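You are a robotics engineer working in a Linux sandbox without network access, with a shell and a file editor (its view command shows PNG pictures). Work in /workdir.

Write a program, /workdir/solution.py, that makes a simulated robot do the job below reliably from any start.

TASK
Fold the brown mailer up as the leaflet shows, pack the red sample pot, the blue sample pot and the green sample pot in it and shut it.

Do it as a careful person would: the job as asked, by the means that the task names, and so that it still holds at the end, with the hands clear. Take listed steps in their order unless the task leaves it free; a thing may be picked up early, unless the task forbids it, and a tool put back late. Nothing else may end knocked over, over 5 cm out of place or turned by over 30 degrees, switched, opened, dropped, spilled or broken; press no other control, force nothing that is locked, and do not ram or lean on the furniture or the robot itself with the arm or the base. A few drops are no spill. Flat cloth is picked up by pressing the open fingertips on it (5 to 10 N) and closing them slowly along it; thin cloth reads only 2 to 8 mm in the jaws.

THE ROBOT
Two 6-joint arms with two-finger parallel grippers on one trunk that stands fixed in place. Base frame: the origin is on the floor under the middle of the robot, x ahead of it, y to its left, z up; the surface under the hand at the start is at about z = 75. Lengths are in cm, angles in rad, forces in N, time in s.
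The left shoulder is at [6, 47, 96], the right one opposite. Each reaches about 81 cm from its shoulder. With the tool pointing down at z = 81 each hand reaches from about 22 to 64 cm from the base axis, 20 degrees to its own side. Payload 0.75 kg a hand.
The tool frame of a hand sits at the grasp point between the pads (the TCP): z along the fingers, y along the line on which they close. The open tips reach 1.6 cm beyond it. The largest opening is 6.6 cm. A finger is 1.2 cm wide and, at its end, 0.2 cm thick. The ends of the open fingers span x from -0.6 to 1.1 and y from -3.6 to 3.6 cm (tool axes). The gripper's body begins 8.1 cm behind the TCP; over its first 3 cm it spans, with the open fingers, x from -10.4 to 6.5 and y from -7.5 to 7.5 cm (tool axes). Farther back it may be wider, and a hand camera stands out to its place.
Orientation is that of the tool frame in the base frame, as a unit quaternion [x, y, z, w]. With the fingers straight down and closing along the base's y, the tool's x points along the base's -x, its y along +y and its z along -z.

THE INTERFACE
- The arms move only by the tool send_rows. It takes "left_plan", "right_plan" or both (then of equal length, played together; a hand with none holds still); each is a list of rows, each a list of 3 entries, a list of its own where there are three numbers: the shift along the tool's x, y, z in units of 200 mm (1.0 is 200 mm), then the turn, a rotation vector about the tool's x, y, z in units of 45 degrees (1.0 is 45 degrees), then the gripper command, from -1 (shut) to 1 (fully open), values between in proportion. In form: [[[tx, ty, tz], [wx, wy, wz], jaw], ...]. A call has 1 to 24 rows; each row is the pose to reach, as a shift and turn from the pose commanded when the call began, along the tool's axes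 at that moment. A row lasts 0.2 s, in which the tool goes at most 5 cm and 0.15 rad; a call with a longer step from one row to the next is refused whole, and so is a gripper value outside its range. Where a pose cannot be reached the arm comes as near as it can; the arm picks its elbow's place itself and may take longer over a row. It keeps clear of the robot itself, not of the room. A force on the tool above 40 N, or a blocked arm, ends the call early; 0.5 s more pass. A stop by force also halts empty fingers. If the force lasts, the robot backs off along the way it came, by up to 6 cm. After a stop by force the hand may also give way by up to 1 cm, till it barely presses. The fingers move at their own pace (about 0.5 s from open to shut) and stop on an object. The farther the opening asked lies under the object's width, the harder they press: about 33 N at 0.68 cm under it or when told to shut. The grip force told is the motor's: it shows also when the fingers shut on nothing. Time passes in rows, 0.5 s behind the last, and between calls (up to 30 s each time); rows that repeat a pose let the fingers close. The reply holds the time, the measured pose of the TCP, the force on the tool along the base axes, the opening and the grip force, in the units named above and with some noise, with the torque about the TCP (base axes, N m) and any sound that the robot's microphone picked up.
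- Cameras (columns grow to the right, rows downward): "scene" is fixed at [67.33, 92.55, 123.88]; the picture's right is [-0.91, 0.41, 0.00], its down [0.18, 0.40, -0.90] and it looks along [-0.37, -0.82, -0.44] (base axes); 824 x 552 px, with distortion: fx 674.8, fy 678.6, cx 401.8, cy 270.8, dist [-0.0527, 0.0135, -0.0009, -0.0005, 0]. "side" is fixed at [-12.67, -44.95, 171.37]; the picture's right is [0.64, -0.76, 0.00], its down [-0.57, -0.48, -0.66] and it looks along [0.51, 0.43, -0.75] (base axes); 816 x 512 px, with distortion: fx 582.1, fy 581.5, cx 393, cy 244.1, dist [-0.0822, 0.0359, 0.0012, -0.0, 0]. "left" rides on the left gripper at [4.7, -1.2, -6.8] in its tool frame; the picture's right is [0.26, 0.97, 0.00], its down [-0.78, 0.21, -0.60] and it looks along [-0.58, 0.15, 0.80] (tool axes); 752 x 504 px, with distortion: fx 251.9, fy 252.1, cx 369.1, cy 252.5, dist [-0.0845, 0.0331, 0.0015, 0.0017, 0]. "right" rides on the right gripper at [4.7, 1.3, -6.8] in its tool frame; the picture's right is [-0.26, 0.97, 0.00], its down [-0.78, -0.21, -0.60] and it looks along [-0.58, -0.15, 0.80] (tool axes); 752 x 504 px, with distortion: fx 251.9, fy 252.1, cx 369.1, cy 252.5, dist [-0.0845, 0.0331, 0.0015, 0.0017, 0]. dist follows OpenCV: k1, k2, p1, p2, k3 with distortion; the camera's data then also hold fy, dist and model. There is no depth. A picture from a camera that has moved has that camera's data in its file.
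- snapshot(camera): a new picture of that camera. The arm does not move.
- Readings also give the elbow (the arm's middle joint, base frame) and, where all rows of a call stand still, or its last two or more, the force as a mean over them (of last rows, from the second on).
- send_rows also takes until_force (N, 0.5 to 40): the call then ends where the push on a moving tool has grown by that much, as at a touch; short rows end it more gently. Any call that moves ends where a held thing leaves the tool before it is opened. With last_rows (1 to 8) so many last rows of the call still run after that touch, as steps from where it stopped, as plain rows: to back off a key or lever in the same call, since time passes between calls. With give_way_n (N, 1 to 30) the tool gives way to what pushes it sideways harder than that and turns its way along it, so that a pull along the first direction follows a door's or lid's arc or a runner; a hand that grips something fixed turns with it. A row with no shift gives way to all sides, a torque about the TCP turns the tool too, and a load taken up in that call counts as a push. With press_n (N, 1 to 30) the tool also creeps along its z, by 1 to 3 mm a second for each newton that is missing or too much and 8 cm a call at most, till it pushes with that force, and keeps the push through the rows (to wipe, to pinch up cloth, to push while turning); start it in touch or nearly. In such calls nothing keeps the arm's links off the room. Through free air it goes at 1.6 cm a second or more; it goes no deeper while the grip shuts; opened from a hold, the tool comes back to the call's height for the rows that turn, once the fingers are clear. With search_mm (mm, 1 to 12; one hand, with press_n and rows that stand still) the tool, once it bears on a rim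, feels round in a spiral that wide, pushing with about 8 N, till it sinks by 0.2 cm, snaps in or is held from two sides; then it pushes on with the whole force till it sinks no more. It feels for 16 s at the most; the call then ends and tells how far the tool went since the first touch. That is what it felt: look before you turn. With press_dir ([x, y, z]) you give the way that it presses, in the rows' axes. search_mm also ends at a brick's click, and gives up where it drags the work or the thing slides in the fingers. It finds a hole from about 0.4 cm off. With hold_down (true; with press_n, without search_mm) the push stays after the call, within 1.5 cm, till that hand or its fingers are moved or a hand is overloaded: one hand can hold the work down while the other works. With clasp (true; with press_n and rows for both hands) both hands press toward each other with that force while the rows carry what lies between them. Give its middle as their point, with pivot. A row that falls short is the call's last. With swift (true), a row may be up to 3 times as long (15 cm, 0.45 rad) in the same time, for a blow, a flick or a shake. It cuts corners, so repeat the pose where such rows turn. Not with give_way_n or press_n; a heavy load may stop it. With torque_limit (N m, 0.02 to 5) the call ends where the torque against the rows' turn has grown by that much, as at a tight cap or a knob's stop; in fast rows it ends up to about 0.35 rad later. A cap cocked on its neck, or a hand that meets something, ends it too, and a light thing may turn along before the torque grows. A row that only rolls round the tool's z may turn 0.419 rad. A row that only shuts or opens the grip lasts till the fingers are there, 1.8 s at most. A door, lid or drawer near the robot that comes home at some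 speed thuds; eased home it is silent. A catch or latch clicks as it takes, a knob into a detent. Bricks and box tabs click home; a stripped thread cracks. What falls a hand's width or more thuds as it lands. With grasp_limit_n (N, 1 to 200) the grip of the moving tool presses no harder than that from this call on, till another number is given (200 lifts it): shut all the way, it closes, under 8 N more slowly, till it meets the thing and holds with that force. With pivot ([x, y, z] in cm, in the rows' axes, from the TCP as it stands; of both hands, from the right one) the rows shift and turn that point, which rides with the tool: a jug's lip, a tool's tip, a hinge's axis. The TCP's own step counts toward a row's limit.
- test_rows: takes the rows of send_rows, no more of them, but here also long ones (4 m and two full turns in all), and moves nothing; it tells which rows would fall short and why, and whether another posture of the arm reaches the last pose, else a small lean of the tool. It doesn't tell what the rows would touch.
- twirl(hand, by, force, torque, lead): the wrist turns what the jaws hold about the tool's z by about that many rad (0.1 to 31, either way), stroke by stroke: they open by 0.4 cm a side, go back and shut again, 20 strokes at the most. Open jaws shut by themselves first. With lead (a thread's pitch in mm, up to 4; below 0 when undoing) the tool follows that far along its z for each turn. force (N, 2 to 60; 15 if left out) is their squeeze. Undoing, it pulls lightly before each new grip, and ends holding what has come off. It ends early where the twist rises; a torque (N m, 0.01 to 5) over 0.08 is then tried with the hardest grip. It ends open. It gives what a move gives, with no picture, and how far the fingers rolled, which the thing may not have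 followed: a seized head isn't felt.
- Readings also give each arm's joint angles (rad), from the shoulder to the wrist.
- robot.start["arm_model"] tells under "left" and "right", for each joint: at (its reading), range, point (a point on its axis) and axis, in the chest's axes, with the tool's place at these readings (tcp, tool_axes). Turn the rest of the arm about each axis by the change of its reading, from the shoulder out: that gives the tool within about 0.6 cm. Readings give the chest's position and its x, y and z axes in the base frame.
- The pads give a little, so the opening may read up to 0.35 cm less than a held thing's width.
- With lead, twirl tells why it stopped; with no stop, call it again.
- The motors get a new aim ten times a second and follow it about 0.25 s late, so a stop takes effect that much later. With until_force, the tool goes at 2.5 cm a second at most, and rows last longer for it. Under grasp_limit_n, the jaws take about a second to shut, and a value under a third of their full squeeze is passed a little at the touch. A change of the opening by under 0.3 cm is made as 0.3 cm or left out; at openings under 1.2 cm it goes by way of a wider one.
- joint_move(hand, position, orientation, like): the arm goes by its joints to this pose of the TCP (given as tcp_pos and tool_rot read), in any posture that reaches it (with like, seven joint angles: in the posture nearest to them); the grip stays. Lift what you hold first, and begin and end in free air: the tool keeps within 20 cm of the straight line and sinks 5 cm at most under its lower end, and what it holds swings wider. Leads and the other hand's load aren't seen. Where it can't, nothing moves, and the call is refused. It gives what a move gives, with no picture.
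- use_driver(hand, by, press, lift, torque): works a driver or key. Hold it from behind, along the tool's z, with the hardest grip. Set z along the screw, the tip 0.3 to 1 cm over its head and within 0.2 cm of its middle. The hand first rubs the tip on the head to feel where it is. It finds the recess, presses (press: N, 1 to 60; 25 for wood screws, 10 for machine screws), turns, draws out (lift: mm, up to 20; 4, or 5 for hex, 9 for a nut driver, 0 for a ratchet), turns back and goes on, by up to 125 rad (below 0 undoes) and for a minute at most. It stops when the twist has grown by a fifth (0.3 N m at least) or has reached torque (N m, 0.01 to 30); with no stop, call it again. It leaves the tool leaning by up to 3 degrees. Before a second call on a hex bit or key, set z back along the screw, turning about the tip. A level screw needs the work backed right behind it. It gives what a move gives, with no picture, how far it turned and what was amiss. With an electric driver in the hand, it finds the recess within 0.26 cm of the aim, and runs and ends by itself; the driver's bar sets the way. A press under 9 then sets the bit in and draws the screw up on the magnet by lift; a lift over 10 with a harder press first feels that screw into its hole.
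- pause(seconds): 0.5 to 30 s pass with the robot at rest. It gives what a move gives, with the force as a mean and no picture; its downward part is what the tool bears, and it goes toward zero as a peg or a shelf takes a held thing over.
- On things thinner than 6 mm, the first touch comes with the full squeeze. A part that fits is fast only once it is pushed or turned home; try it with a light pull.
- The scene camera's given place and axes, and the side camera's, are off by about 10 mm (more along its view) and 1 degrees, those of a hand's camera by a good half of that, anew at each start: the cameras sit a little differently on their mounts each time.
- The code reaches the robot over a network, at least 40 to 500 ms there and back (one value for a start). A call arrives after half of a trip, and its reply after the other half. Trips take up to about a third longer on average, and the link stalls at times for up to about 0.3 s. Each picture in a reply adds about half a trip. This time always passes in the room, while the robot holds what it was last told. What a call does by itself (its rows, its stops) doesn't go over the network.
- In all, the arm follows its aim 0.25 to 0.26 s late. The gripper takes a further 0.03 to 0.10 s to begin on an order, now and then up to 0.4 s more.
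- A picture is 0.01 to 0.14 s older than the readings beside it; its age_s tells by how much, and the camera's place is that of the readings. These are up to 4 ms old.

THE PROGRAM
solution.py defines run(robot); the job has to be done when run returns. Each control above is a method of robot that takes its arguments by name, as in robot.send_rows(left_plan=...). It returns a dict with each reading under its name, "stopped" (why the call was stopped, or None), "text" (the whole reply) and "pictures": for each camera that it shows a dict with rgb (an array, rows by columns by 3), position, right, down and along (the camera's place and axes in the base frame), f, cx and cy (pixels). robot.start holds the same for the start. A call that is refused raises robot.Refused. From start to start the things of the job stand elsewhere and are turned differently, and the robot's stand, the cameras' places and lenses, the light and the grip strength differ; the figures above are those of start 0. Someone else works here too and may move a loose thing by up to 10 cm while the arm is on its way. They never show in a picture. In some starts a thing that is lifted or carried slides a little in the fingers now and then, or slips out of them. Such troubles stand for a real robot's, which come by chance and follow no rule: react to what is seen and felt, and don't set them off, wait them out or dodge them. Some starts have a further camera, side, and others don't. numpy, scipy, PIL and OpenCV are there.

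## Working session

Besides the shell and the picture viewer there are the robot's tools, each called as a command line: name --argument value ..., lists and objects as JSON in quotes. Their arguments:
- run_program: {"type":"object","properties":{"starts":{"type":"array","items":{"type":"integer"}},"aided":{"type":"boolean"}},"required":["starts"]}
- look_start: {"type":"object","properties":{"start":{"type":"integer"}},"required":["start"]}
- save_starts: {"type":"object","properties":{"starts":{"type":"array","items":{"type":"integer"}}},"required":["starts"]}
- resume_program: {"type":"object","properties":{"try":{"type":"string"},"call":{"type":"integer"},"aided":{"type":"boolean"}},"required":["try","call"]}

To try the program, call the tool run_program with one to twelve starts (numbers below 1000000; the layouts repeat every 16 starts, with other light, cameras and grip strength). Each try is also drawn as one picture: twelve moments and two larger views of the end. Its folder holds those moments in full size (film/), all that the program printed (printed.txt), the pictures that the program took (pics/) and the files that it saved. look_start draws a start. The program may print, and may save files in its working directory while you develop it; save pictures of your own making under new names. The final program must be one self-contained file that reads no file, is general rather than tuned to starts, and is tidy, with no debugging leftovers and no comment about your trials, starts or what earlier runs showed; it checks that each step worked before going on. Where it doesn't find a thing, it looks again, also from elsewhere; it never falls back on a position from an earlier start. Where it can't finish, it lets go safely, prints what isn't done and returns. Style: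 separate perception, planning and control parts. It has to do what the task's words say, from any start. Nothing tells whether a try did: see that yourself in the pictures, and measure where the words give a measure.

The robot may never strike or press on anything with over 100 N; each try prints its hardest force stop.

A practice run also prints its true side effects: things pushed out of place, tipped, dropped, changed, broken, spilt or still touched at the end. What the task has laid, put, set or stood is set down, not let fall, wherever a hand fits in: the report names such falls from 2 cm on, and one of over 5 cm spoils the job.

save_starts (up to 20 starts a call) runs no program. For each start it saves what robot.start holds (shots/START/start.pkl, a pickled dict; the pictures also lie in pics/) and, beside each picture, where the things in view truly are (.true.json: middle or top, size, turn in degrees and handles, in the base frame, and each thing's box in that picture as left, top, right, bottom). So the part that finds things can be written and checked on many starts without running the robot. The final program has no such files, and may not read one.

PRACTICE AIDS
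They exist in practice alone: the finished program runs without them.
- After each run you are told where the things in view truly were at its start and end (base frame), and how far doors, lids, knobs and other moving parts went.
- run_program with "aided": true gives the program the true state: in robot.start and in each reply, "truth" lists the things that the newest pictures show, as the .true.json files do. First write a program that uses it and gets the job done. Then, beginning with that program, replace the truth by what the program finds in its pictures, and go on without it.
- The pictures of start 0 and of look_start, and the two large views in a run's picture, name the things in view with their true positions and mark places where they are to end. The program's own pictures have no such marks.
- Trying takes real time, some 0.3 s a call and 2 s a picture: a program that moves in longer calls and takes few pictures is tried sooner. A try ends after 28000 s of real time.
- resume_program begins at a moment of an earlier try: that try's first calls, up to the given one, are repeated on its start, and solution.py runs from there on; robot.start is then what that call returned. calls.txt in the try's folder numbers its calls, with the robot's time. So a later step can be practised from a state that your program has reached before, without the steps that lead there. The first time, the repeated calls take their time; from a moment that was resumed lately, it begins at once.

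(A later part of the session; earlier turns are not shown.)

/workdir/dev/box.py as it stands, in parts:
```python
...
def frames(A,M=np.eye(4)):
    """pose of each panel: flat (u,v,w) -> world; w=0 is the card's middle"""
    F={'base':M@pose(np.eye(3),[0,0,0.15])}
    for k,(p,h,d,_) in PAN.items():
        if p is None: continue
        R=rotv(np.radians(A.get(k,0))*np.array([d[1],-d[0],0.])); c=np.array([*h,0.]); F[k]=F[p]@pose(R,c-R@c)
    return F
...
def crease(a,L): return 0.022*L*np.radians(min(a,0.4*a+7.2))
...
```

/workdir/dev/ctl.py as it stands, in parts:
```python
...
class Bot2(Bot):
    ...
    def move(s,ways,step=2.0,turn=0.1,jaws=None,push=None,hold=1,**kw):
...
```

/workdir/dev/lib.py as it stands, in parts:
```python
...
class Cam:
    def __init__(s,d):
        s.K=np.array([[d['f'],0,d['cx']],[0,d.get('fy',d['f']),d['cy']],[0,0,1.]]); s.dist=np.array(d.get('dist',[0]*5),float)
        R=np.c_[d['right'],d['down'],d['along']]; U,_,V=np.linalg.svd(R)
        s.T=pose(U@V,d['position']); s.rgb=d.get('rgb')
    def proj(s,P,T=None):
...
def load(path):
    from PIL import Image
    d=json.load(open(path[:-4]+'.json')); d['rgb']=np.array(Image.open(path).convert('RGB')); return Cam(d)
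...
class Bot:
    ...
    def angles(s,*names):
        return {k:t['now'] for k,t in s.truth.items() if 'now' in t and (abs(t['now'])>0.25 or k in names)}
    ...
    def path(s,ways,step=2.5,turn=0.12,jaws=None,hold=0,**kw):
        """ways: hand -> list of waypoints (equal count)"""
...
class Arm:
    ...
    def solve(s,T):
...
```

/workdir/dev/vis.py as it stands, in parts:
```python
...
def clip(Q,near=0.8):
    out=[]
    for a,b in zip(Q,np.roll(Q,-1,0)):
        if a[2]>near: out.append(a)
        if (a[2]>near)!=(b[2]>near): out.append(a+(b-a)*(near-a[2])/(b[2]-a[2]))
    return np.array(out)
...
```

View /workdir/tmp/m.png

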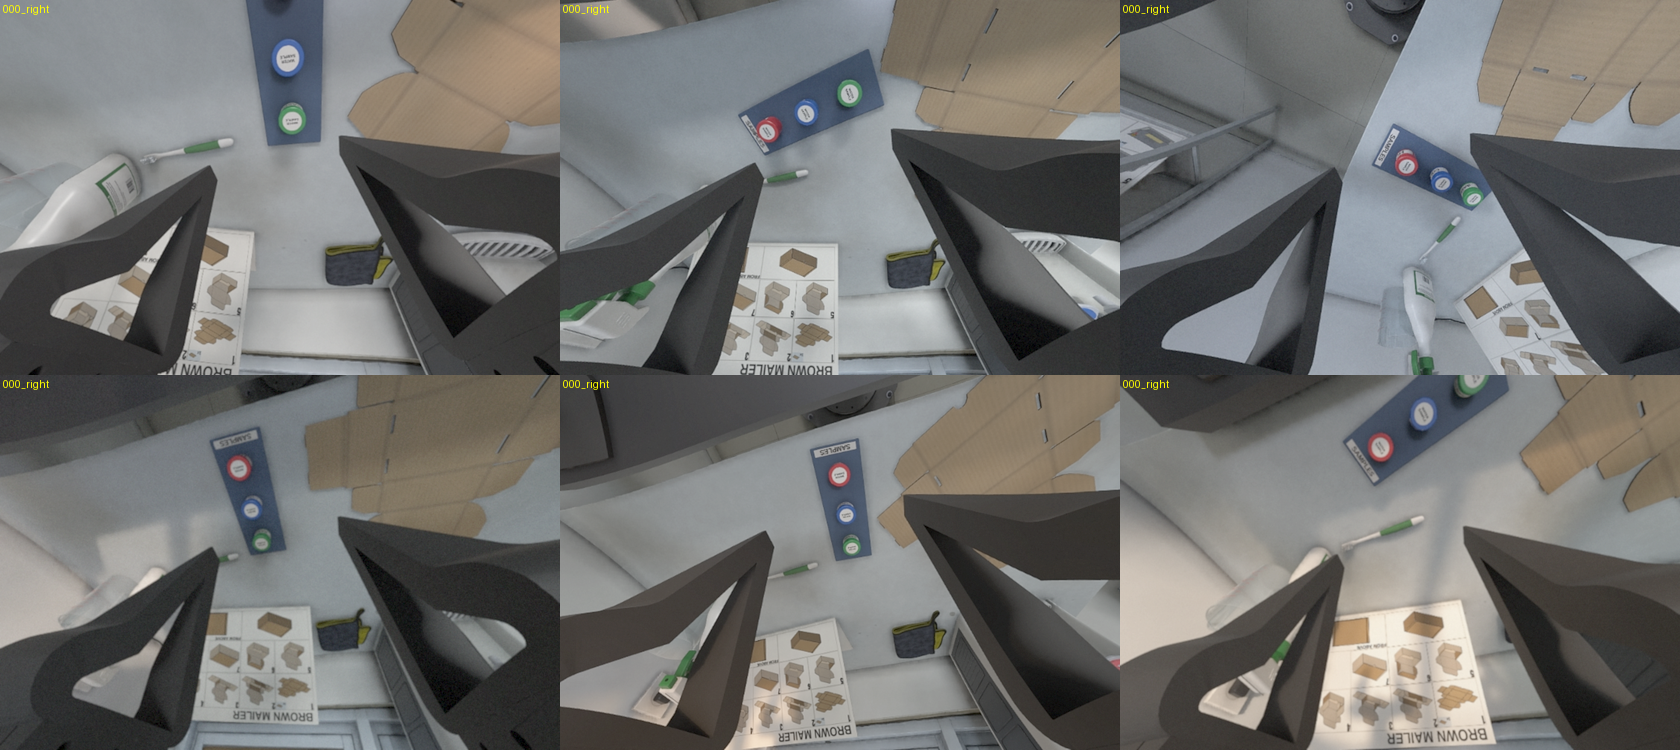

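```bash
mkdir -p /workdir/src && cd /workdir && cat > src/a_base.py <<'E'
"""Folds the brown mailer, packs the three sample pots in it and shuts it.

Lengths are in cm, forces in N, and angles in degrees (joint angles in rad).
The parts are: geometry, models, perception, planning, control and the job itself.
"""
from collections import namedtuple

import cv2
import numpy as np
from scipy.optimize import least_squares
from scipy.spatial import cKDTree
from scipy.spatial.transform import Rotation

TABLE = 75.0
UP = np.array([0.0, 0.0, 1.0])
HANDS = ("left", "right")
COLOURS = ("red", "blue", "green")


class Trouble(Exception):
    """A step did not go as planned."""


# ======================================================================================
# Geometry
# ======================================================================================

def unit(v):
    return np.asarray(v, float) / np.linalg.norm(v)


def cos_sin(degrees):
    return np.cos(np.radians(degrees)), np.sin(np.radians(degrees))


def pose(rotation, position):
    T = np.eye(4)
    T[:3, :3], T[:3, 3] = rotation, position
    return T


def inverse(T):
    return pose(T[:3, :3].T, -T[:3, :3].T @ T[:3, 3])


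def apply(T, points):
    return np.asarray(points, float) @ T[:3, :3].T + T[:3, 3]


def shifted(T, shift):
    return pose(T[:3, :3], T[:3, 3] + shift)


def rot_exp(vector):
    return Rotation.from_rotvec(vector).as_matrix()


def rot_log(matrix):
    return Rotation.from_matrix(matrix).as_rotvec()


def rot_y(rad):
    c, s = np.cos(rad), np.sin(rad)
    return np.array([[c, 0, s], [0, 1.0, 0], [-s, 0, c]])


def rot_z(rad):
    c, s = np.cos(rad), np.sin(rad)
    return np.array([[c, -s, 0], [s, c, 0], [0, 0, 1.0]])


def turn_about(point, axis, degrees):
    """The motion that turns space about an axis through a point."""
    R = rot_exp(np.radians(degrees) * np.asarray(axis, float))
    return pose(R, point - R @ point)


def nudged(T, change):
    """T shifted by change[:3] and turned about its own origin by change[3:]."""
    return pose(rot_exp(change[3:]) @ T[:3, :3], T[:3, 3] + change[:3])


def difference(A, B):
    """The change that nudges B into A."""
    return np.r_[A[:3, 3] - B[:3, 3], rot_log(A[:3, :3] @ B[:3, :3].T)]


def apart(A, B):
    """Distance (cm) and angle (rad) between two poses."""
    change = difference(A, B)
    return np.linalg.norm(change[:3]), np.linalg.norm(change[3:])


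def blend(A, B, share):
    return nudged(A, share * difference(B, A))


def on_table(x, y, heading):
    return pose(rot_z(np.radians(heading)), [x, y, TABLE])


def heading_of(T):
    return np.degrees(np.arctan2(T[1, 0], T[0, 0]))


def leaning(azimuth, lean, roll=0.0):
    """Fingers leaning from straight down toward an azimuth; at roll 0 they close levelly."""
    azimuth, lean, roll = np.radians([azimuth, lean, roll])
    return rot_z(azimuth) @ rot_y(-lean) @ np.diag([-1.0, 1, -1]) @ rot_z(roll)


def fingers_along(direction, closing):
    z = unit(direction)
    y = unit(closing - z * (z @ closing))
    return np.c_[np.cross(y, z), y, z]


def polygon_grid(corners, step):
    """Points that fill a convex polygon."""
    corners = np.array(corners, float)
    low, high = corners.min(0), corners.max(0)
    counts = np.maximum(np.round((high - low) / step), 1).astype(int)
    axes = [low[i] + (np.arange(counts[i]) + 0.5) * (high[i] - low[i]) / counts[i] for i in (0, 1)]
    grid = np.stack(np.meshgrid(*axes), -1).reshape(-1, 2)
    outline = corners.astype(np.float32)
    return grid[[cv2.pointPolygonTest(outline, tuple(map(float, p)), False) >= 0 for p in grid]]


def at_height(points, z):
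    return np.c_[points, np.full(len(points), z)]
E
cat > src/b_model.py <<'E'
# ======================================================================================
# Models: the mailer and the robot
# ======================================================================================
# The mailer's frame lies under the middle of its base: u toward the lid, v to the left.
# A side is +1 (left) or -1 (right); an end is +1 (back, with the lid) or -1 (front).

CARD = 0.3
HALF_DEPTH, HALF_WIDTH, WALL = 5.9, 9.0, 6.3
STRIP_HINGE, STRIP_TOP, INNER_WALL = 9.3, 0.7, 6.1
EAR, LID, TUCK, WING, WING_HINGE = 5.3, 11.45, 5.55, 5.25, 8.25
POT_RADIUS, POT_HEIGHT, BOARD = 1.9, 3.4, 0.5
SIDE_NAMES, END_NAMES = {1: "left", -1: "right"}, {1: "back", -1: "front"}

Panel = namedtuple("Panel", "parent hinge axis corners rim along fill")


def ear_name(end, side):
    return f"{SIDE_NAMES[side]} {END_NAMES[end]} ear"


def part_name(side, part):
    return f"{SIDE_NAMES[side]} {part}"


def make_panel(parent, hinge, outward, corners):
    corners = np.array(corners, float)
    rim, along = [], []
    for a, b in zip(corners, np.roll(corners, -1, 0)):
        count = max(1, round(np.linalg.norm(b - a) / 0.5))
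        for i in range(count):
            rim += [[*(a + (b - a) * (i + 0.5) / count), z] for z in (-CARD / 2, CARD / 2)]
            along += [[*unit(b - a), 0]] * 2
    return Panel(parent, np.array([*hinge, 0.0]), np.array([outward[1], -outward[0], 0.0]), corners,
                 np.array(rim), np.array(along), at_height(polygon_grid(corners, 0.9), 0))


def make_panels():
    """The blank as it lies flat; each panel hangs on its parent by a crease."""
    def rectangle(u0, u1, v0, v1):
        return [(u0, v0), (u1, v0), (u1, v1), (u0, v1)]
    ear = [(6.3, 9.0), (11.9, 9.0), (11.9, 11.5), (10.3, 14.3), (6.3, 14.3)]
    wing = [(12.6, 8.25), (22.9, 8.25), (21.2, 13.5), (17.6, 13.55), (16.0, 12.65), (14.6, 11.6), (13.4, 10.1)]
    tuck = [(23.65, -7.7), (27.6, -7.7), (28.7, -7.2), (29.2, -6.2),
            (29.2, 6.2), (28.7, 7.2), (27.6, 7.7), (23.65, 7.7)]
    panels = {"base": make_panel(None, (0, 0), (1, 0), rectangle(-5.9, 5.9, -9.3, 9.3)),
              "front": make_panel("base", (-5.9, 0), (-1, 0), rectangle(-12.2, -5.9, -9, 9)),
              "back": make_panel("base", (5.9, 0), (1, 0), rectangle(5.9, 12.2, -9, 9)),
              "lid": make_panel("back", (12.2, 0), (1, 0), rectangle(12.2, 23.65, -8.25, 8.25)),
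              "tuck": make_panel("lid", (23.65, 0), (1, 0), tuck)}
    for side in SIDE_NAMES:
        outer, top, inner = (part_name(side, part) for part in ("outer", "top", "inner"))
        parts = [(ear_name(end, side), END_NAMES[end], 9.0, np.multiply(ear, (end, 1))) for end in END_NAMES]
        parts += [(part_name(side, "wing"), "lid", 8.25, wing),
                  (outer, "base", 9.3, rectangle(-6.05, 6.05, 9.3, 15.6)),
                  (top, outer, 15.6, rectangle(-5.45, 5.45, 15.6, 16.3)),
                  (inner, top, 16.3, rectangle(-5.45, 5.45, 16.3, 22.4))]
        for name, parent, hinge, corners in parts:
            panels[name] = make_panel(parent, (0, hinge * side), (0, side), np.multiply(corners, (1, side)))
    return panels


PANELS = make_panels()


def carried_by(hinge, name):
    """Whether a panel moves with a crease."""
    return name is not None and (name == hinge or carried_by(hinge, PANELS[name].parent))


class Mailer:
    """Where the mailer stands and how far each crease is folded."""

    def __init__(self, place, angles=None):
        self.place = place
        self.angles = {name: 0.0 for name in PANELS} | (angles or {})
        self.frames = {"base": place @ pose(np.eye(3), UP * CARD / 2)}
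        for name, panel in PANELS.items():
            if panel.parent:
                self.frames[name] = self.frames[panel.parent] @ turn_about(panel.hinge, panel.axis, self.angles[name])

    def placed(self, place):
        return Mailer(place, self.angles)

    def folded(self, angles):
        return Mailer(self.place, self.angles | angles)

    def points(self, names=PANELS, rims=True):
        """Points all over the named panels."""
        return np.vstack([apply(self.frames[name], np.vstack([PANELS[name].fill, PANELS[name].rim[::2]]) if rims
                                else PANELS[name].fill) for name in names])

    def point(self, *local):
        return apply(self.place, local)

    def direction(self, *local):
        return self.place[:3, :3] @ local


def crease_moment(angle, length):
    """The moment (N cm) that a crease of this length takes to fold it so far."""
    return 2.2 * length * np.radians(min(angle, 0.4 * angle + 7.2))


# Poses of a hand are those of its tip frame: the tool's axes, midway between the fingertips.
TIP = pose(np.eye(3), [0.44, 0.0, 1.6])
OPEN = 6.6
JOINTS = [0, 1, 3, 4, 5, 6]


class Arm:
    """Kinematics of one arm, from its joint angles to its tip frame."""
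    UPPER, FORE, HAND = np.array([5.955, 0, 30.0]), 30.0, 19.97

    def __init__(self, start, name):
        model = start["arm_model"][name]
        self.shoulder = np.array(model["point"][1]) + np.round(start["chest position"], 1)
        self.sense = model["axis"][0][2]
        self.limits = np.array(model["range"])[JOINTS]

    def chain(self, q):
        """The tip frame, and a point on each joint's axis and that axis."""
        R0 = rot_z(self.sense * q[0])
        R1 = R0 @ rot_y(q[1])
        R2 = R1 @ rot_y(q[2])
        R3 = R2 @ rot_z(self.sense * q[3])
        R4 = R3 @ rot_y(q[4])
        R5 = R4 @ rot_z(self.sense * q[5])
        elbow = self.shoulder + R1 @ self.UPPER
        wrist = elbow + R2[:, 2] * self.FORE
        axes = [self.sense * UP, R0[:, 1], R1[:, 1], self.sense * R2[:, 2], R3[:, 1], self.sense * R4[:, 2]]
        return (pose(R5, wrist + R5[:, 2] * self.HAND) @ TIP,
                np.array([self.shoulder, self.shoulder, elbow, wrist, wrist, wrist]), np.array(axes))

    def forward(self, q):
        return self.chain(q)[0]

    def room(self, q):
        """How far the joints are from their nearest limit."""
        return np.minimum(q - self.limits[:, 0], self.limits[:, 1] - q).min()

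    def postures(self, T):
        """The elbow-up joint angles that give this tip frame."""
        reach = apply(T, -TIP[:3, 3] - UP * self.HAND) - self.shoulder
        upper, crook = np.linalg.norm(self.UPPER), np.arctan2(self.UPPER[0], self.UPPER[2])
        cosine = (reach @ reach - upper ** 2 - self.FORE ** 2) / (2 * upper * self.FORE)
        if abs(cosine) >= 1:
            return []
        yaw, bend = np.arctan2(reach[1], reach[0]), np.arccos(cosine)
        lift = (np.arctan2(np.hypot(*reach[:2]), reach[2]) - crook
                - np.arctan2(self.FORE * np.sin(bend), upper + self.FORE * cosine))
        W = (rot_z(yaw) @ rot_y(lift + bend + crook)).T @ T[:3, :3]
        return [np.array([self.sense * yaw, lift, bend + crook, self.sense * np.arctan2(k * W[1, 2], k * W[0, 2]),
                          k * np.arccos(np.clip(W[2, 2], -1, 1)), self.sense * np.arctan2(k * W[2, 1], -k * W[2, 0])])
                for k in (1, -1)]

    def balls(self, q, width):
        """Spheres (x, y, z, radius) that cover the gripper and the arm's links."""
        T, points, _ = self.chain(q)
        gripper = GRIPPER[:, :3] + np.outer(GRIPPER[:, 4], [0, width / 2, 0])
        links = np.vstack([np.linspace(points[3], points[2], 9)[1:], np.linspace(points[2], points[1], 7)[1:-1]])
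        return np.vstack([np.c_[apply(T, gripper), GRIPPER[:, 3]], at_height(links, 3.2)])


def make_gripper():
    """Spheres in the tip frame: x, y, z, radius, and the finger they ride on (0 for the body)."""
    balls = []
    for finger in (1, -1):
        for back in (0.4, 1.2, 2.2, 3.4, 4.8, 6.3, 7.8):
            half = 0.1 + min(back, 6.8) * 0.17
            spread = 0.6 + min(back, 6.8) * 0.35 - half
            for x in [0] if back < 1 else [-spread, spread] if back < 3 else [-spread, 0, spread]:
                balls.append([x - 0.06 * back, finger * half, -back, max(half, 0.35), finger])
    balls += [[x, y, -11.2, 1.7, 0] for x in (-2.0, 1.2) for y in np.linspace(-6, 6, 7)]
    balls += [[4.2, y, z, 2.1, 0] for y in (-1.2, 1.2) for z in (-9.8, -11.6)]
    balls += [[-8.4, y, z, 2.5, 0] for y in (-1, 1) for z in (-14.4, -16.1)] + [[-4.9, 0, -14.6, 2, 0]]
    return np.array(balls + [[-0.44, 0, z, 3.6, 0] for z in (-14.6, -18.1, -21.6)])


GRIPPER = make_gripper()
E
cat > src/c_see.py <<'E'
# ======================================================================================
# Perception
# ======================================================================================

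def sample(image, pixels):
    flat = pixels.reshape(-1, 2).astype(np.float32)
    padded = np.zeros((-(-len(flat) // 1024) * 1024 or 1024, 2), np.float32)
    padded[:len(flat)] = flat
    values = cv2.remap(np.asarray(image, np.float32), padded.reshape(-1, 1024, 2), None, cv2.INTER_LINEAR)
    return values.reshape(len(padded), *image.shape[2:])[:len(flat)].reshape(*pixels.shape[:-1], *image.shape[2:])


class View:
    """An undistorted, white-balanced picture with its camera's pose."""

    def __init__(self, picture):
        self.focal = np.array([picture["f"], picture.get("fy", picture["f"])])
        self.centre = np.array([picture["cx"], picture["cy"]])
        U, _, V = np.linalg.svd(np.c_[picture["right"], picture["down"], picture["along"]])
        self.camera = pose(U @ V, picture["position"])
        K = np.array([[self.focal[0], 0, self.centre[0]], [0, self.focal[1], self.centre[1]], [0, 0, 1]])
        lens = np.array(picture.get("dist", np.zeros(5)), float)
        rgb = cv2.undistort(np.ascontiguousarray(picture["rgb"]), K, lens)
        self.shape = rgb.shape[:2]
        seen = cv2.undistort(np.full(self.shape, 255, np.uint8), K, lens)
        self.valid = cv2.erode(seen, np.ones((3, 3), np.uint8), borderValue=0) > 250
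        smooth = cv2.GaussianBlur(rgb.astype(np.float32), (0, 0), 0.8)
        light = smooth.mean(2)
        tint = smooth / (light[..., None] + 1)
        grey = ((light > np.percentile(light, 40)) & (light < 245) & self.valid
                & (np.abs(tint[..., 0] - tint[..., 2]) < 0.25))
        self.rgb = smooth / np.median(tint[grey], 0)
        red, green, blue = self.rgb.transpose(2, 0, 1)
        self.light = self.rgb.mean(2)
        self.white = np.median(self.light[grey])
        self.amber = red - blue
        self.warmth = self.amber / (red + blue + 12)
        hue = (red - green) / np.maximum(self.amber, 1)
        self.card = (self.warmth > 0.085) & (hue > 0.2) & (hue < 0.8) & self.valid
        self.bare = (self.warmth < 0.05) & (self.light > 0.45 * self.white) & self.valid

    def project(self, points, camera=None):
        local = apply(inverse(self.camera if camera is None else camera), points)
        return local[..., :2] / np.maximum(local[..., 2:], 1e-3) * self.focal + self.centre

    def on_plane(self, pixels, z):
        pixels = np.asarray(pixels, float)
        rays = np.concatenate([(pixels - self.centre) / self.focal, np.ones_like(pixels[..., :1])], -1)
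        rays = rays @ self.camera[:3, :3].T
        return self.camera[:3, 3] + rays * (z - self.camera[2, 3]) / rays[..., 2:]

    def pixel_rate(self, points, normals, camera):
        """How fast the pixels move along their normals as the points move."""
        local = apply(inverse(camera), points)
        rate = normals * self.focal / local[:, 2:]
        return np.c_[rate, -(rate * local[:, :2]).sum(1) / local[:, 2]] @ camera[:3, :3].T

    def normals(self, points, tangents, camera):
        """Pixels of points on an edge, the edge's normals there and its length in pixels per cm."""
        pixels = self.project(points, camera)
        along = (self.project(points + 0.05 * tangents, camera) - pixels) / 0.05
        size = np.linalg.norm(along, axis=1) + 1e-9
        return pixels, along[:, ::-1] * [1, -1] / size[:, None], size


def profiles(pixels, normals, reach):
    """Offsets, and the pixels at these offsets along each normal."""
    offsets = np.arange(-reach - 3, reach + 4.0)
    return offsets, pixels[:, None] + offsets[:, None] * normals[:, None]


def step_position(values, offsets, best):
    """Where exactly each profile rises, round its best index."""
    window = values[np.arange(len(values))[:, None], best[:, None] + np.arange(7)]
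    rise = np.maximum(np.diff(window), 0) ** 2
    return offsets[best] + 0.5 + (rise * np.arange(6)).sum(1) / (rise.sum(1) + 1e-9)


def robust_step(jacobian, errors, prior, sigmas, reach):
    """One damped step of a fit that shrugs off wrong edges; also gives the fit's information."""
    step, damping = np.zeros(len(sigmas)), np.diag(1 / sigmas ** 2)
    for i in range(6):
        scale = max(0.6, reach / (3 + 2 * i))
        weights = 1 / (1 + ((errors - jacobian @ step) / scale) ** 2) / scale ** 2 / 6
        information = jacobian.T @ (weights[:, None] * jacobian) + damping
        step = np.linalg.solve(information, jacobian.T @ (weights * errors) - damping @ prior)
    return step, information


def sigmas_of(cm, degrees):
    return np.r_[np.broadcast_to(cm, 3), np.radians(np.broadcast_to(degrees, 3))]


# ---- the hand cameras on their mounts

def finger_edges(view, mount, width):
    """Points on the fingertips' outline (tip frame), their pixels and outward normals."""
    points, tangents, inside = [], [], []
    for finger in (1, -1):
        near, far = np.array([0.5, finger * width / 2, 0]), np.array([-0.5, finger * width / 2, 0])
        outer = near + [0, finger * 0.15, 0]
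        outer_way, far_way = np.array([0.21, finger * 0.411, -1]), np.array([-0.339, finger * 0.088, -1])
        for start, way, shares in ((outer, outer_way, np.linspace(0.2, 3, 12)), (far, far_way, np.linspace(0.2, 3, 12)),
                                   (far, near - far, np.linspace(0.15, 0.85, 8))):
            points += [start + way * share for share in shares]
            tangents += [way] * len(shares)
            inside += [(outer + far + outer_way + far_way) / 2] * len(shares)
    pixels, normals, _ = view.normals(np.array(points), np.array(tangents), mount)
    outward = np.sign(((pixels - view.project(inside, mount)) * normals).sum(1))
    return np.array(points), pixels, normals * outward[:, None]


def find_mount(view, nominal, width):
    """The camera's pose in the tip frame, from the open fingers in its picture; None if they don't show."""
    points, _, normals = finger_edges(view, nominal, width)
    steps = np.arange(-1.8, 1.81, 0.2)
    shifts = np.stack(np.meshgrid(steps, steps, steps), -1).reshape(-1, 3)
    pixels = view.project(points[None] - shifts[:, None], nominal)
    log_red = np.log(cv2.GaussianBlur(view.rgb[..., 0], (0, 0), 1.5) + 10)
    contrast = np.clip(sample(log_red, pixels + 4 * normals) - sample(log_red, pixels - 4 * normals), -0.5, 0.5)
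    mount = shifted(nominal, shifts[np.argmax(contrast.mean(1) - 0.01 * (shifts ** 2).sum(1))])
    for reach in (8, 5, 3, 3):
        points, pixels, normals = finger_edges(view, mount, width)
        offsets, line = profiles(pixels, normals, reach)
        red = sample(view.rgb[..., 0], line)
        rise = (red[:, 4:-2] - red[:, 2:-4]) / (red[:, 4:-2] + red[:, 2:-4] + 10)
        errors, found = step_position(red, offsets, rise.argmax(1)), rise.max(1) > 0.1
        rate = view.pixel_rate(points, normals, mount)
        jacobian = -np.c_[rate, np.cross(points - mount[:3, 3], rate)]
        step, _ = robust_step(jacobian[found], errors[found], difference(mount, nominal), sigmas_of(0.6, 0.5), reach)
        mount = nudged(mount, step)
    return mount if np.mean(found & (np.abs(errors) < 1)) > 0.6 else None


# ---- the mailer

def in_front(corners, near=0.8):
    """The part of a polygon (camera frame) that lies before the lens."""
    kept = []
    for a, b in zip(corners, np.roll(corners, -1, 0)):
        if a[2] > near:
            kept.append(a)
        if (a[2] > near) != (b[2] > near):
            kept.append(a + (b - a) * (near - a[2]) / (b[2] - a[2]))
    return np.array(kept)


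def silhouette(view, mailer, camera):
    mask, to_camera = np.zeros(view.shape, np.uint8), inverse(camera)
    for name, panel in PANELS.items():
        for z in (-CARD / 2, 0, CARD / 2):
            corners = in_front(apply(to_camera @ mailer.frames[name], at_height(panel.corners, z)))
            if len(corners) > 2:
                cv2.fillPoly(mask, [np.round(view.project(corners, np.eye(4)) * 8).astype(np.int32)], 1, 8, 3)
    return cv2.morphologyEx(mask, cv2.MORPH_CLOSE, np.ones((3, 3), np.uint8))


RIM_OWNERS = np.concatenate([[name] * len(panel.rim) for name, panel in PANELS.items()])
RIM_CARRIERS = {hinge: np.array([carried_by(hinge, name) for name in RIM_OWNERS]) for hinge in PANELS}


def outline(view, mailer, camera):
    """The model's rim points on its silhouette: their indices, places, pixels and outward normals."""
    mask = silhouette(view, mailer, camera).astype(np.float32)
    points = np.vstack([apply(mailer.frames[name], panel.rim) for name, panel in PANELS.items()])
    tangents = np.vstack([panel.along @ mailer.frames[name][:3, :3].T for name, panel in PANELS.items()])
    pixels, normals, size = view.normals(points, tangents, camera)
    ahead, behind = sample(mask, pixels + 2.5 * normals), sample(mask, pixels - 2.5 * normals)
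    normals[ahead > behind] *= -1
    twins = pixels.reshape(-1, 2, 2)[:, ::-1].reshape(-1, 2)
    depth = apply(inverse(camera), points)[:, 2]
    keep = ((np.abs(ahead - behind) > 0.9) & (((pixels - twins) * normals).sum(1) >= 0) & (depth > 2)
            & (pixels > 3).all(1) & (pixels < np.array(view.shape[::-1]) - 4).all(1)
            & (size * depth / view.focal[0] > 0.24))
    return np.flatnonzero(keep), points[keep], pixels[keep], normals[keep]


def card_edges(view, pixels, normals, reach):
    """How far along each normal the brown ends against a bare background, and whether it does."""
    offsets, line = profiles(pixels, normals, reach)
    amber, card, warmth, light, valid = (sample(image, line) for image in
                                         (view.amber, view.card, view.warmth, view.light, view.valid))
    drop = (amber[:, 2:-4] - amber[:, 4:-2]) / np.maximum(amber[:, :-6], 4)
    good = ((card[:, :-6] > 0.5) & (warmth[:, 6:] < 0.5 * warmth[:, :-6]) & (valid[:, 6:] > 0.99)
            & (light[:, 6:] > 0.33 * view.white) & (drop > 0.2))
    best = np.argmax(np.where(good, np.minimum(drop, 0.6) - 0.25 * np.abs(offsets[3:-3]) / reach, -9), 1)
    return step_position(-amber, offsets, best), good.any(1)


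STANDING = sigmas_of([5, 5, 0.02], [0.1, 0.1, 15])
FIXED = sigmas_of(0.001, 0.001)
KNOWN_CAMERA, LOOSE_CAMERA = sigmas_of(0.08, 0.3), sigmas_of(3, 10)
Fit = namedtuple("Fit", "mailer cameras match edges spread")


def fit_mailer(views, guess, hinges=None, freedom=STANDING, camera_slack=KNOWN_CAMERA,
               reaches=(25, 20, 12, 8, 5, 3, 3)):
    """Fits the model's outline to the pictures; hinges maps the free creases to how unsure they are."""
    hinges = hinges or {}
    mailer, cameras, own = guess, [view.camera for view in views], 6 + len(hinges)
    sigmas = np.r_[freedom, list(hinges.values()), np.tile(camera_slack, len(views))]
    for reach in reaches:
        jacobians, errors, hits = [], [], 0
        for i, (view, camera) in enumerate(zip(views, cameras)):
            index, points, pixels, normals = outline(view, mailer, camera)
            error, found = card_edges(view, pixels, normals, reach)
            rate = view.pixel_rate(points, normals, camera)
            J = np.zeros((len(points), len(sigmas)))
            J[:, :6] = np.c_[rate, np.cross(points - mailer.place[:3, 3], rate)]
            for k, name in enumerate(hinges):
                frame, panel = mailer.frames[name], PANELS[name]
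                swing = np.cross(frame[:3, :3] @ panel.axis, points - apply(frame, panel.hinge))
                J[:, 6 + k] = np.radians((rate * swing).sum(1)) * RIM_CARRIERS[name][index]
            J[:, own + 6 * i:own + 6 * i + 6] = -np.c_[rate, np.cross(points - camera[:3, 3], rate)]
            jacobians.append(J[found])
            errors.append(error[found])
            hits += np.sum(found & (np.abs(error) < 1.5))
        prior = np.r_[difference(mailer.place, guess.place), [mailer.angles[n] - guess.angles[n] for n in hinges],
                      np.ravel([difference(camera, view.camera) for camera, view in zip(cameras, views)])]
        step, information = robust_step(np.vstack(jacobians), np.concatenate(errors), prior, sigmas, reach)
        mailer = Mailer(nudged(mailer.place, step[:6]),
                        mailer.angles | {name: mailer.angles[name] + step[6 + k] for k, name in enumerate(hinges)})
        cameras = [nudged(camera, change) for camera, change in zip(cameras, step[own:].reshape(-1, 6))]
    spread = np.sqrt(np.diag(np.linalg.inv(information)))
    match = min(agreement(view, mailer, camera) for view, camera in zip(views, cameras))
    return Fit(mailer, cameras, match, hits, dict(zip(hinges, spread[6:])) | {"place": spread[:3].max()})


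def agreement(view, mailer, camera):
    """The share of the model's silhouette, and of the card close round it, on which the picture agrees."""
    mask = silhouette(view, mailer, camera)
    outside = cv2.distanceTransform(1 - mask, cv2.DIST_L2, 3)
    core = cv2.erode(mask, np.ones((5, 5), np.uint8)) > 0
    right = np.sum(core & view.card)
    return right / (right + np.sum(core & view.bare) + np.sum(view.card & (outside > 2.5) & (outside < 15)) + 1)


def search_mailer(view, guess, span, turn, step):
    """Slides and turns the model over the table till it covers the most brown."""
    evidence = cv2.GaussianBlur(view.card.astype(np.float32) - view.bare, (0, 0), 2)
    points = guess.points(rims=False)[::3] - guess.place[:3, 3]
    steps = np.arange(-span, span + 0.01, step)
    centres = guess.place[:3, 3] + at_height(np.stack(np.meshgrid(steps, steps), -1).reshape(-1, 2), 0)
    best = (-np.inf, None)
    for angle in np.arange(-turn, turn + 0.01, 4 * step):
        R = rot_z(np.radians(angle))
        scores = sample(evidence, view.project(centres[:, None] + points @ R.T)).mean(1)
        if scores.max() > best[0]:
            best = (scores.max(), pose(R @ guess.place[:3, :3], centres[scores.argmax()]))
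    return guess.placed(best[1])


def locate_camera(view, blank):
    """The pose of a hand's camera in the flat blank's frame, or None where the blank doesn't show well."""
    seen = search_mailer(view, blank, span=10, turn=24, step=1.25)
    fit = fit_mailer([view], seen, freedom=FIXED, camera_slack=LOOSE_CAMERA, reaches=(30, 30, 20, 12, 8, 5, 3, 3, 3))
    return inverse(seen.place) @ fit.cameras[0] if fit.match > 0.96 and fit.edges > 110 else None


def fit_offsets(arms, shots, guess):
    """The joints' zero offsets and the blank's place, from (hand, joint readings, tip pose on the blank).

    Also gives how badly each shot fits: about 1 for a good one."""
    def misfits(x):
        place, rows = on_table(*x[12:]), []
        for name, readings, tip in shots:
            i = 6 * HANDS.index(name)
            change = difference(arms[name].forward(readings + x[i:i + 6]) @ inverse(tip), place)
            rows.append(change / sigmas_of(0.1, 0.4))
        return np.array(rows)
    x = least_squares(lambda x: np.r_[misfits(x).ravel(), x[:12] / 0.05],
                      np.r_[np.zeros(12), guess[:2, 3], heading_of(guess)], loss="soft_l1").x
    return dict(zip(HANDS, x[:12].reshape(2, 6))), on_table(*x[12:]), np.sqrt((misfits(x) ** 2).mean(1))


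# ---- the pots and their board

def top_view(view, centre, z, half, step):
    """The picture as it would look from straight above on the plane at z, and the place of each pixel."""
    steps = np.arange(-half, half + step / 2, step)
    grid = np.stack([*np.meshgrid(centre[0] + steps, centre[1] + steps), np.full((len(steps),) * 2, z)], -1)
    return sample(view.rgb * view.valid[..., None], view.project(grid)), grid


def colourfulness(rgb, colour):
    channel = ("red", "green", "blue").index(colour)
    others = np.delete(rgb, channel, -1)
    rival = others.max(-1) if colour != "red" else others[..., 0] + 2 * np.maximum(others[..., 0] - others[..., 1], 0)
    return (rgb[..., channel] - rival) / (rgb[..., channel] + 25)


def find_pot(view, colour, near, z, half=22):
    """The middle of the lid, at height z, that has a white label in a ring of this colour; or None."""
    step = 0.1
    rgb, grid = top_view(view, near, z, half, step)
    tint = np.minimum(cv2.GaussianBlur(colourfulness(rgb, colour), (0, 0), 1), 0.3)
    ring = [np.roll(tint, np.round(np.multiply(cos_sin(a), 1.62 / step)).astype(int), (0, 1)) for a in range(0, 360, 24)]
    paleness = cv2.GaussianBlur(rgb.min(2) / (rgb.max(2) + 15), (0, 0), 0.5 / step)
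    score = np.sort(ring, 0)[2:8].mean(0) * (paleness > 0.65) * (cv2.GaussianBlur(rgb.min(2), (0, 0), 5) > 0.4 * view.white)
    if score.max() < 0.08:
        return None
    centre = grid.reshape(-1, 3)[score.argmax()]
    ways = at_height(np.transpose(cos_sin(np.arange(0, 360, 10))), 0)
    radii = np.arange(0.7, 1.9, 0.03)
    for _ in range(3):
        white = sample(view.rgb.min(2), view.project(centre + radii[None, :, None] * ways[:, None]))
        edge = radii[4:-4][np.argmax(white[:, :-8] - white[:, 8:], 1)]
        circle = least_squares(lambda x: edge - x[2] - ways[:, :2] @ x[:2], [0, 0, 1.3], loss="cauchy", f_scale=0.06).x
        centre = centre + [*circle[:2], 0]
    return centre if 1.0 < circle[2] < 1.7 else None


def find_board(view, pots):
    """The corners of the blue board under the pots, or None."""
    step = 0.25
    rgb, grid = top_view(view, np.mean(pots, 0), TABLE + BOARD, 24, step)
    blue = cv2.morphologyEx((colourfulness(rgb, "blue") > 0.11).astype(np.uint8), cv2.MORPH_OPEN, np.ones((3, 3)))
    count, labels = cv2.connectedComponents(cv2.morphologyEx(blue, cv2.MORPH_CLOSE, np.ones((9, 9))))
    close = np.min([np.linalg.norm(grid[..., :2] - pot[:2], axis=2) for pot in pots], 0) < 4.5
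    votes = np.bincount(labels[close], minlength=count)[1:]
    if not votes.any():
        return None
    centre, size, angle = cv2.minAreaRect(grid[labels == 1 + votes.argmax()][:, :2].astype(np.float32))
    return cv2.boxPoints((centre, np.add(size, 1.0), angle)) if 7 < min(size) < 14 and 19 < max(size) < 30 else None
E
cat > dev/build.py <<'E'
import glob,sys
s='\n\n'.join(open(f).read() for f in sorted(glob.glob('/workdir/src/*.py')))
open('/workdir/dev/job.py','w').write(s)
if len(sys.argv)>1: open('/workdir/solution.py','w').write(s)
E
python3 dev/build.py && cat > dev/dv.py <<'E'
"""development helpers"""
import sys,pickle,json,glob,time,os
sys.path.insert(0,'/workdir/dev')
from job import *
np.set_printoptions(precision=2,suppress=True,linewidth=170)
def start(i): return pickle.load(open(f'/workdir/shots/{i}/start.pkl','rb'))
def truth(i):
    T={}
    for f in glob.glob(f'/workdir/shots/{i}/pics/*.true.json'):
        for t in json.load(open(f))['things']: T[t['name']]=t
    return T
def true_place(t): return on_table(*t['centre'][:2],t['yaw']+90)
def xyh(M): return np.array([M[0,3],M[1,3],heading_of(M)])
def montage(ims,cols,width,path='/workdir/tmp/m.png'):
    ims=[cv2.resize(np.clip(i,0,255).astype(np.uint8),(width,int(width*ims[0].shape[0]/ims[0].shape[1])),interpolation=cv2.INTER_AREA) for i in ims]
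    while len(ims)%cols: ims.append(ims[0]*0)
    cv2.imwrite(path,np.vstack([np.hstack(ims[i:i+cols]) for i in range(0,len(ims),cols)])[...,::-1])
def draw(v,m,cam=None,wire=True):
    cam=v.camera if cam is None else cam
    im=np.ascontiguousarray(np.clip(v.rgb*min(2.5,150/v.white),0,255).astype(np.uint8))
    if wire:
        for n,p in PANELS.items():
            c=in_front(apply(inverse(cam)@m.frames[n],at_height(p.corners,0)))
            if len(c)>2: cv2.polylines(im,[np.round(v.project(c,np.eye(4))*8).astype(np.int32)],True,(0,200,255),1,cv2.LINE_AA,3)
    _,W,p,n=outline(v,m,cam); e,ok=card_edges(v,p,n,3)
    for q,o in zip(p,ok): cv2.circle(im,tuple((q*8).astype(int)),9,(0,255,0) if o else (255,0,0),-1,cv2.LINE_AA,3)
    return im
E
cat > tmp/v1.py <<'E'
import sys; sys.path.insert(0,'/workdir/dev')
from dv import *
for i in range(16):
    st=start(i); T=truth(i); M=true_place(T['brown mailer']); t0=time.time()
    v=View(st['pictures']['scene']); m=search_mailer(v,Mailer(on_table(36,20,0)),22,180,2.0); f=fit_mailer([v],m,camera_slack=sigmas_of(1,1))
    s=f'{i} scene {xyh(f.mailer.place)-xyh(M)} {f.match:.2f} {f.edges} {time.time()-t0:.1f}s'
    for h in HANDS:
        v=View(st['pictures'][h]); tip=pose(Rotation.from_quat(st[h+'_tool_rot']).as_matrix(),st[h+'_tcp_pos'])@TIP
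        X=find_mount(v,inverse(tip)@v.camera,6.6); s+=f' {h[0]}'+('ok' if X is not None else 'NONE'); v.camera=tip@X
    P=[]
    for c in COLOURS:
        p=find_pot(v,c,[38,-12],78.9,26); t=T[c+' sample pot']['centre']; s+=f' {c[0]}'+('None' if p is None else str((p[:2]-t[:2]).round(1)))
        if p is not None: P.append(p)
    b=find_board(v,P) if P else None
    print(s,'board',None if b is None else np.linalg.norm(np.diff(b[:3],axis=0),axis=1).round(1))
E
python3 tmp/v1.py
```

```text
0 scene [0.46 0.32 0.32] 1.00 265 0.6s lok rok rNone b[-0.5  1.7] g[-0.5  0.9] board None
1 scene [-0.08 -0.07 -0.26] 1.00 282 0.5s lok rok r[-0.3 -0.1] b[0.2 0.1] g[0.9 0.2] board [24.2  9.9]
2 scene [2.47 0.71 1.15] 1.00 323 0.5s lok rok r[-1.4 -1. ] b[-1.1 -1. ] g[-0.7 -1.1] board [ 9.8 25.6]
3 scene [0.23 0.43 0.21] 1.00 329 0.6s lok rok r[ 0.9 -1.2] b[ 0.9 -0.8] g[ 0.8 -0.5] board [ 9.8 24.1]
4 scene [-0.32  1.   -0.73] 1.00 192 0.5s lok rok r[0.7 0.1] b[0.6 0.2] g[0.6 0.5] board [10.1 24.6]
5 scene [-0.86 -1.76 -1.13] 1.00 262 0.5s lok rok r[-1.4  1.2] b[-1.5  0.9] g[-1.7  0.8] board [24.1  9.8]
6 scene [-0.96  0.67 -0.47] 1.00 329 0.6s lok rok r[ 0.4 -0.1] b[ 0.4 -0. ] g[0.5 0.1] board [24.2  9.8]
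7 scene [-0.06  0.72  0.38] 1.00 321 0.6s lok rok r[0.2 0.3] b[0.  0.4] g[-0.1  0.6] board [ 9.8 24. ]
8 scene [-2.   -0.29 -0.55] 1.00 331 0.5s lok rok r[ 1.2 -1.3] b[ 1.3 -1.4] g[ 1.5 -1.6] board [24.5  9.9]
9 scene [ 0.48 -1.53  0.84] 0.99 292 0.5s lok rok r[ 1.2 -0.8] b[ 1.2 -0.8] g[ 1.4 -0.8] board [24.7  9.8]
10 scene [-0.88  0.44 -1.11] 0.98 244 0.5s lok rok r[-0.9 -0. ] b[-1.1 -0.1] g[-1.3 -0.1] board [ 9.9 24.3]
11 scene [0.71 0.7  0.43] 1.00 318 0.5s lok rok r[-1.7  0.9] b[-1.7  1.3] g[-2.   1.6] board [10.  23.8]
12 scene [ 1.12 -1.58  0.27] 1.00 333 0.5s lok rok rNone b[-1.   0.8] g[-1.   0.2] board None
13 scene [-0.35 -1.02  0.58] 0.96 250 0.6s lok rok r[ 1.2 -0.7] b[ 0.8 -1. ] gNone board [23.7  9.9]
14 scene [-1.18 -0.66 -0.93] 0.99 313 0.5s lok rok r[-0.1  0. ] b[-0.2  0.7] g[-0.4  1.4] board [ 9.8 23.6]
15 scene [-0.98  0.58 -0.42] 1.00 323 0.5s lok rok rNone b[0.  2.6] g[0.1 2.3] board None
```

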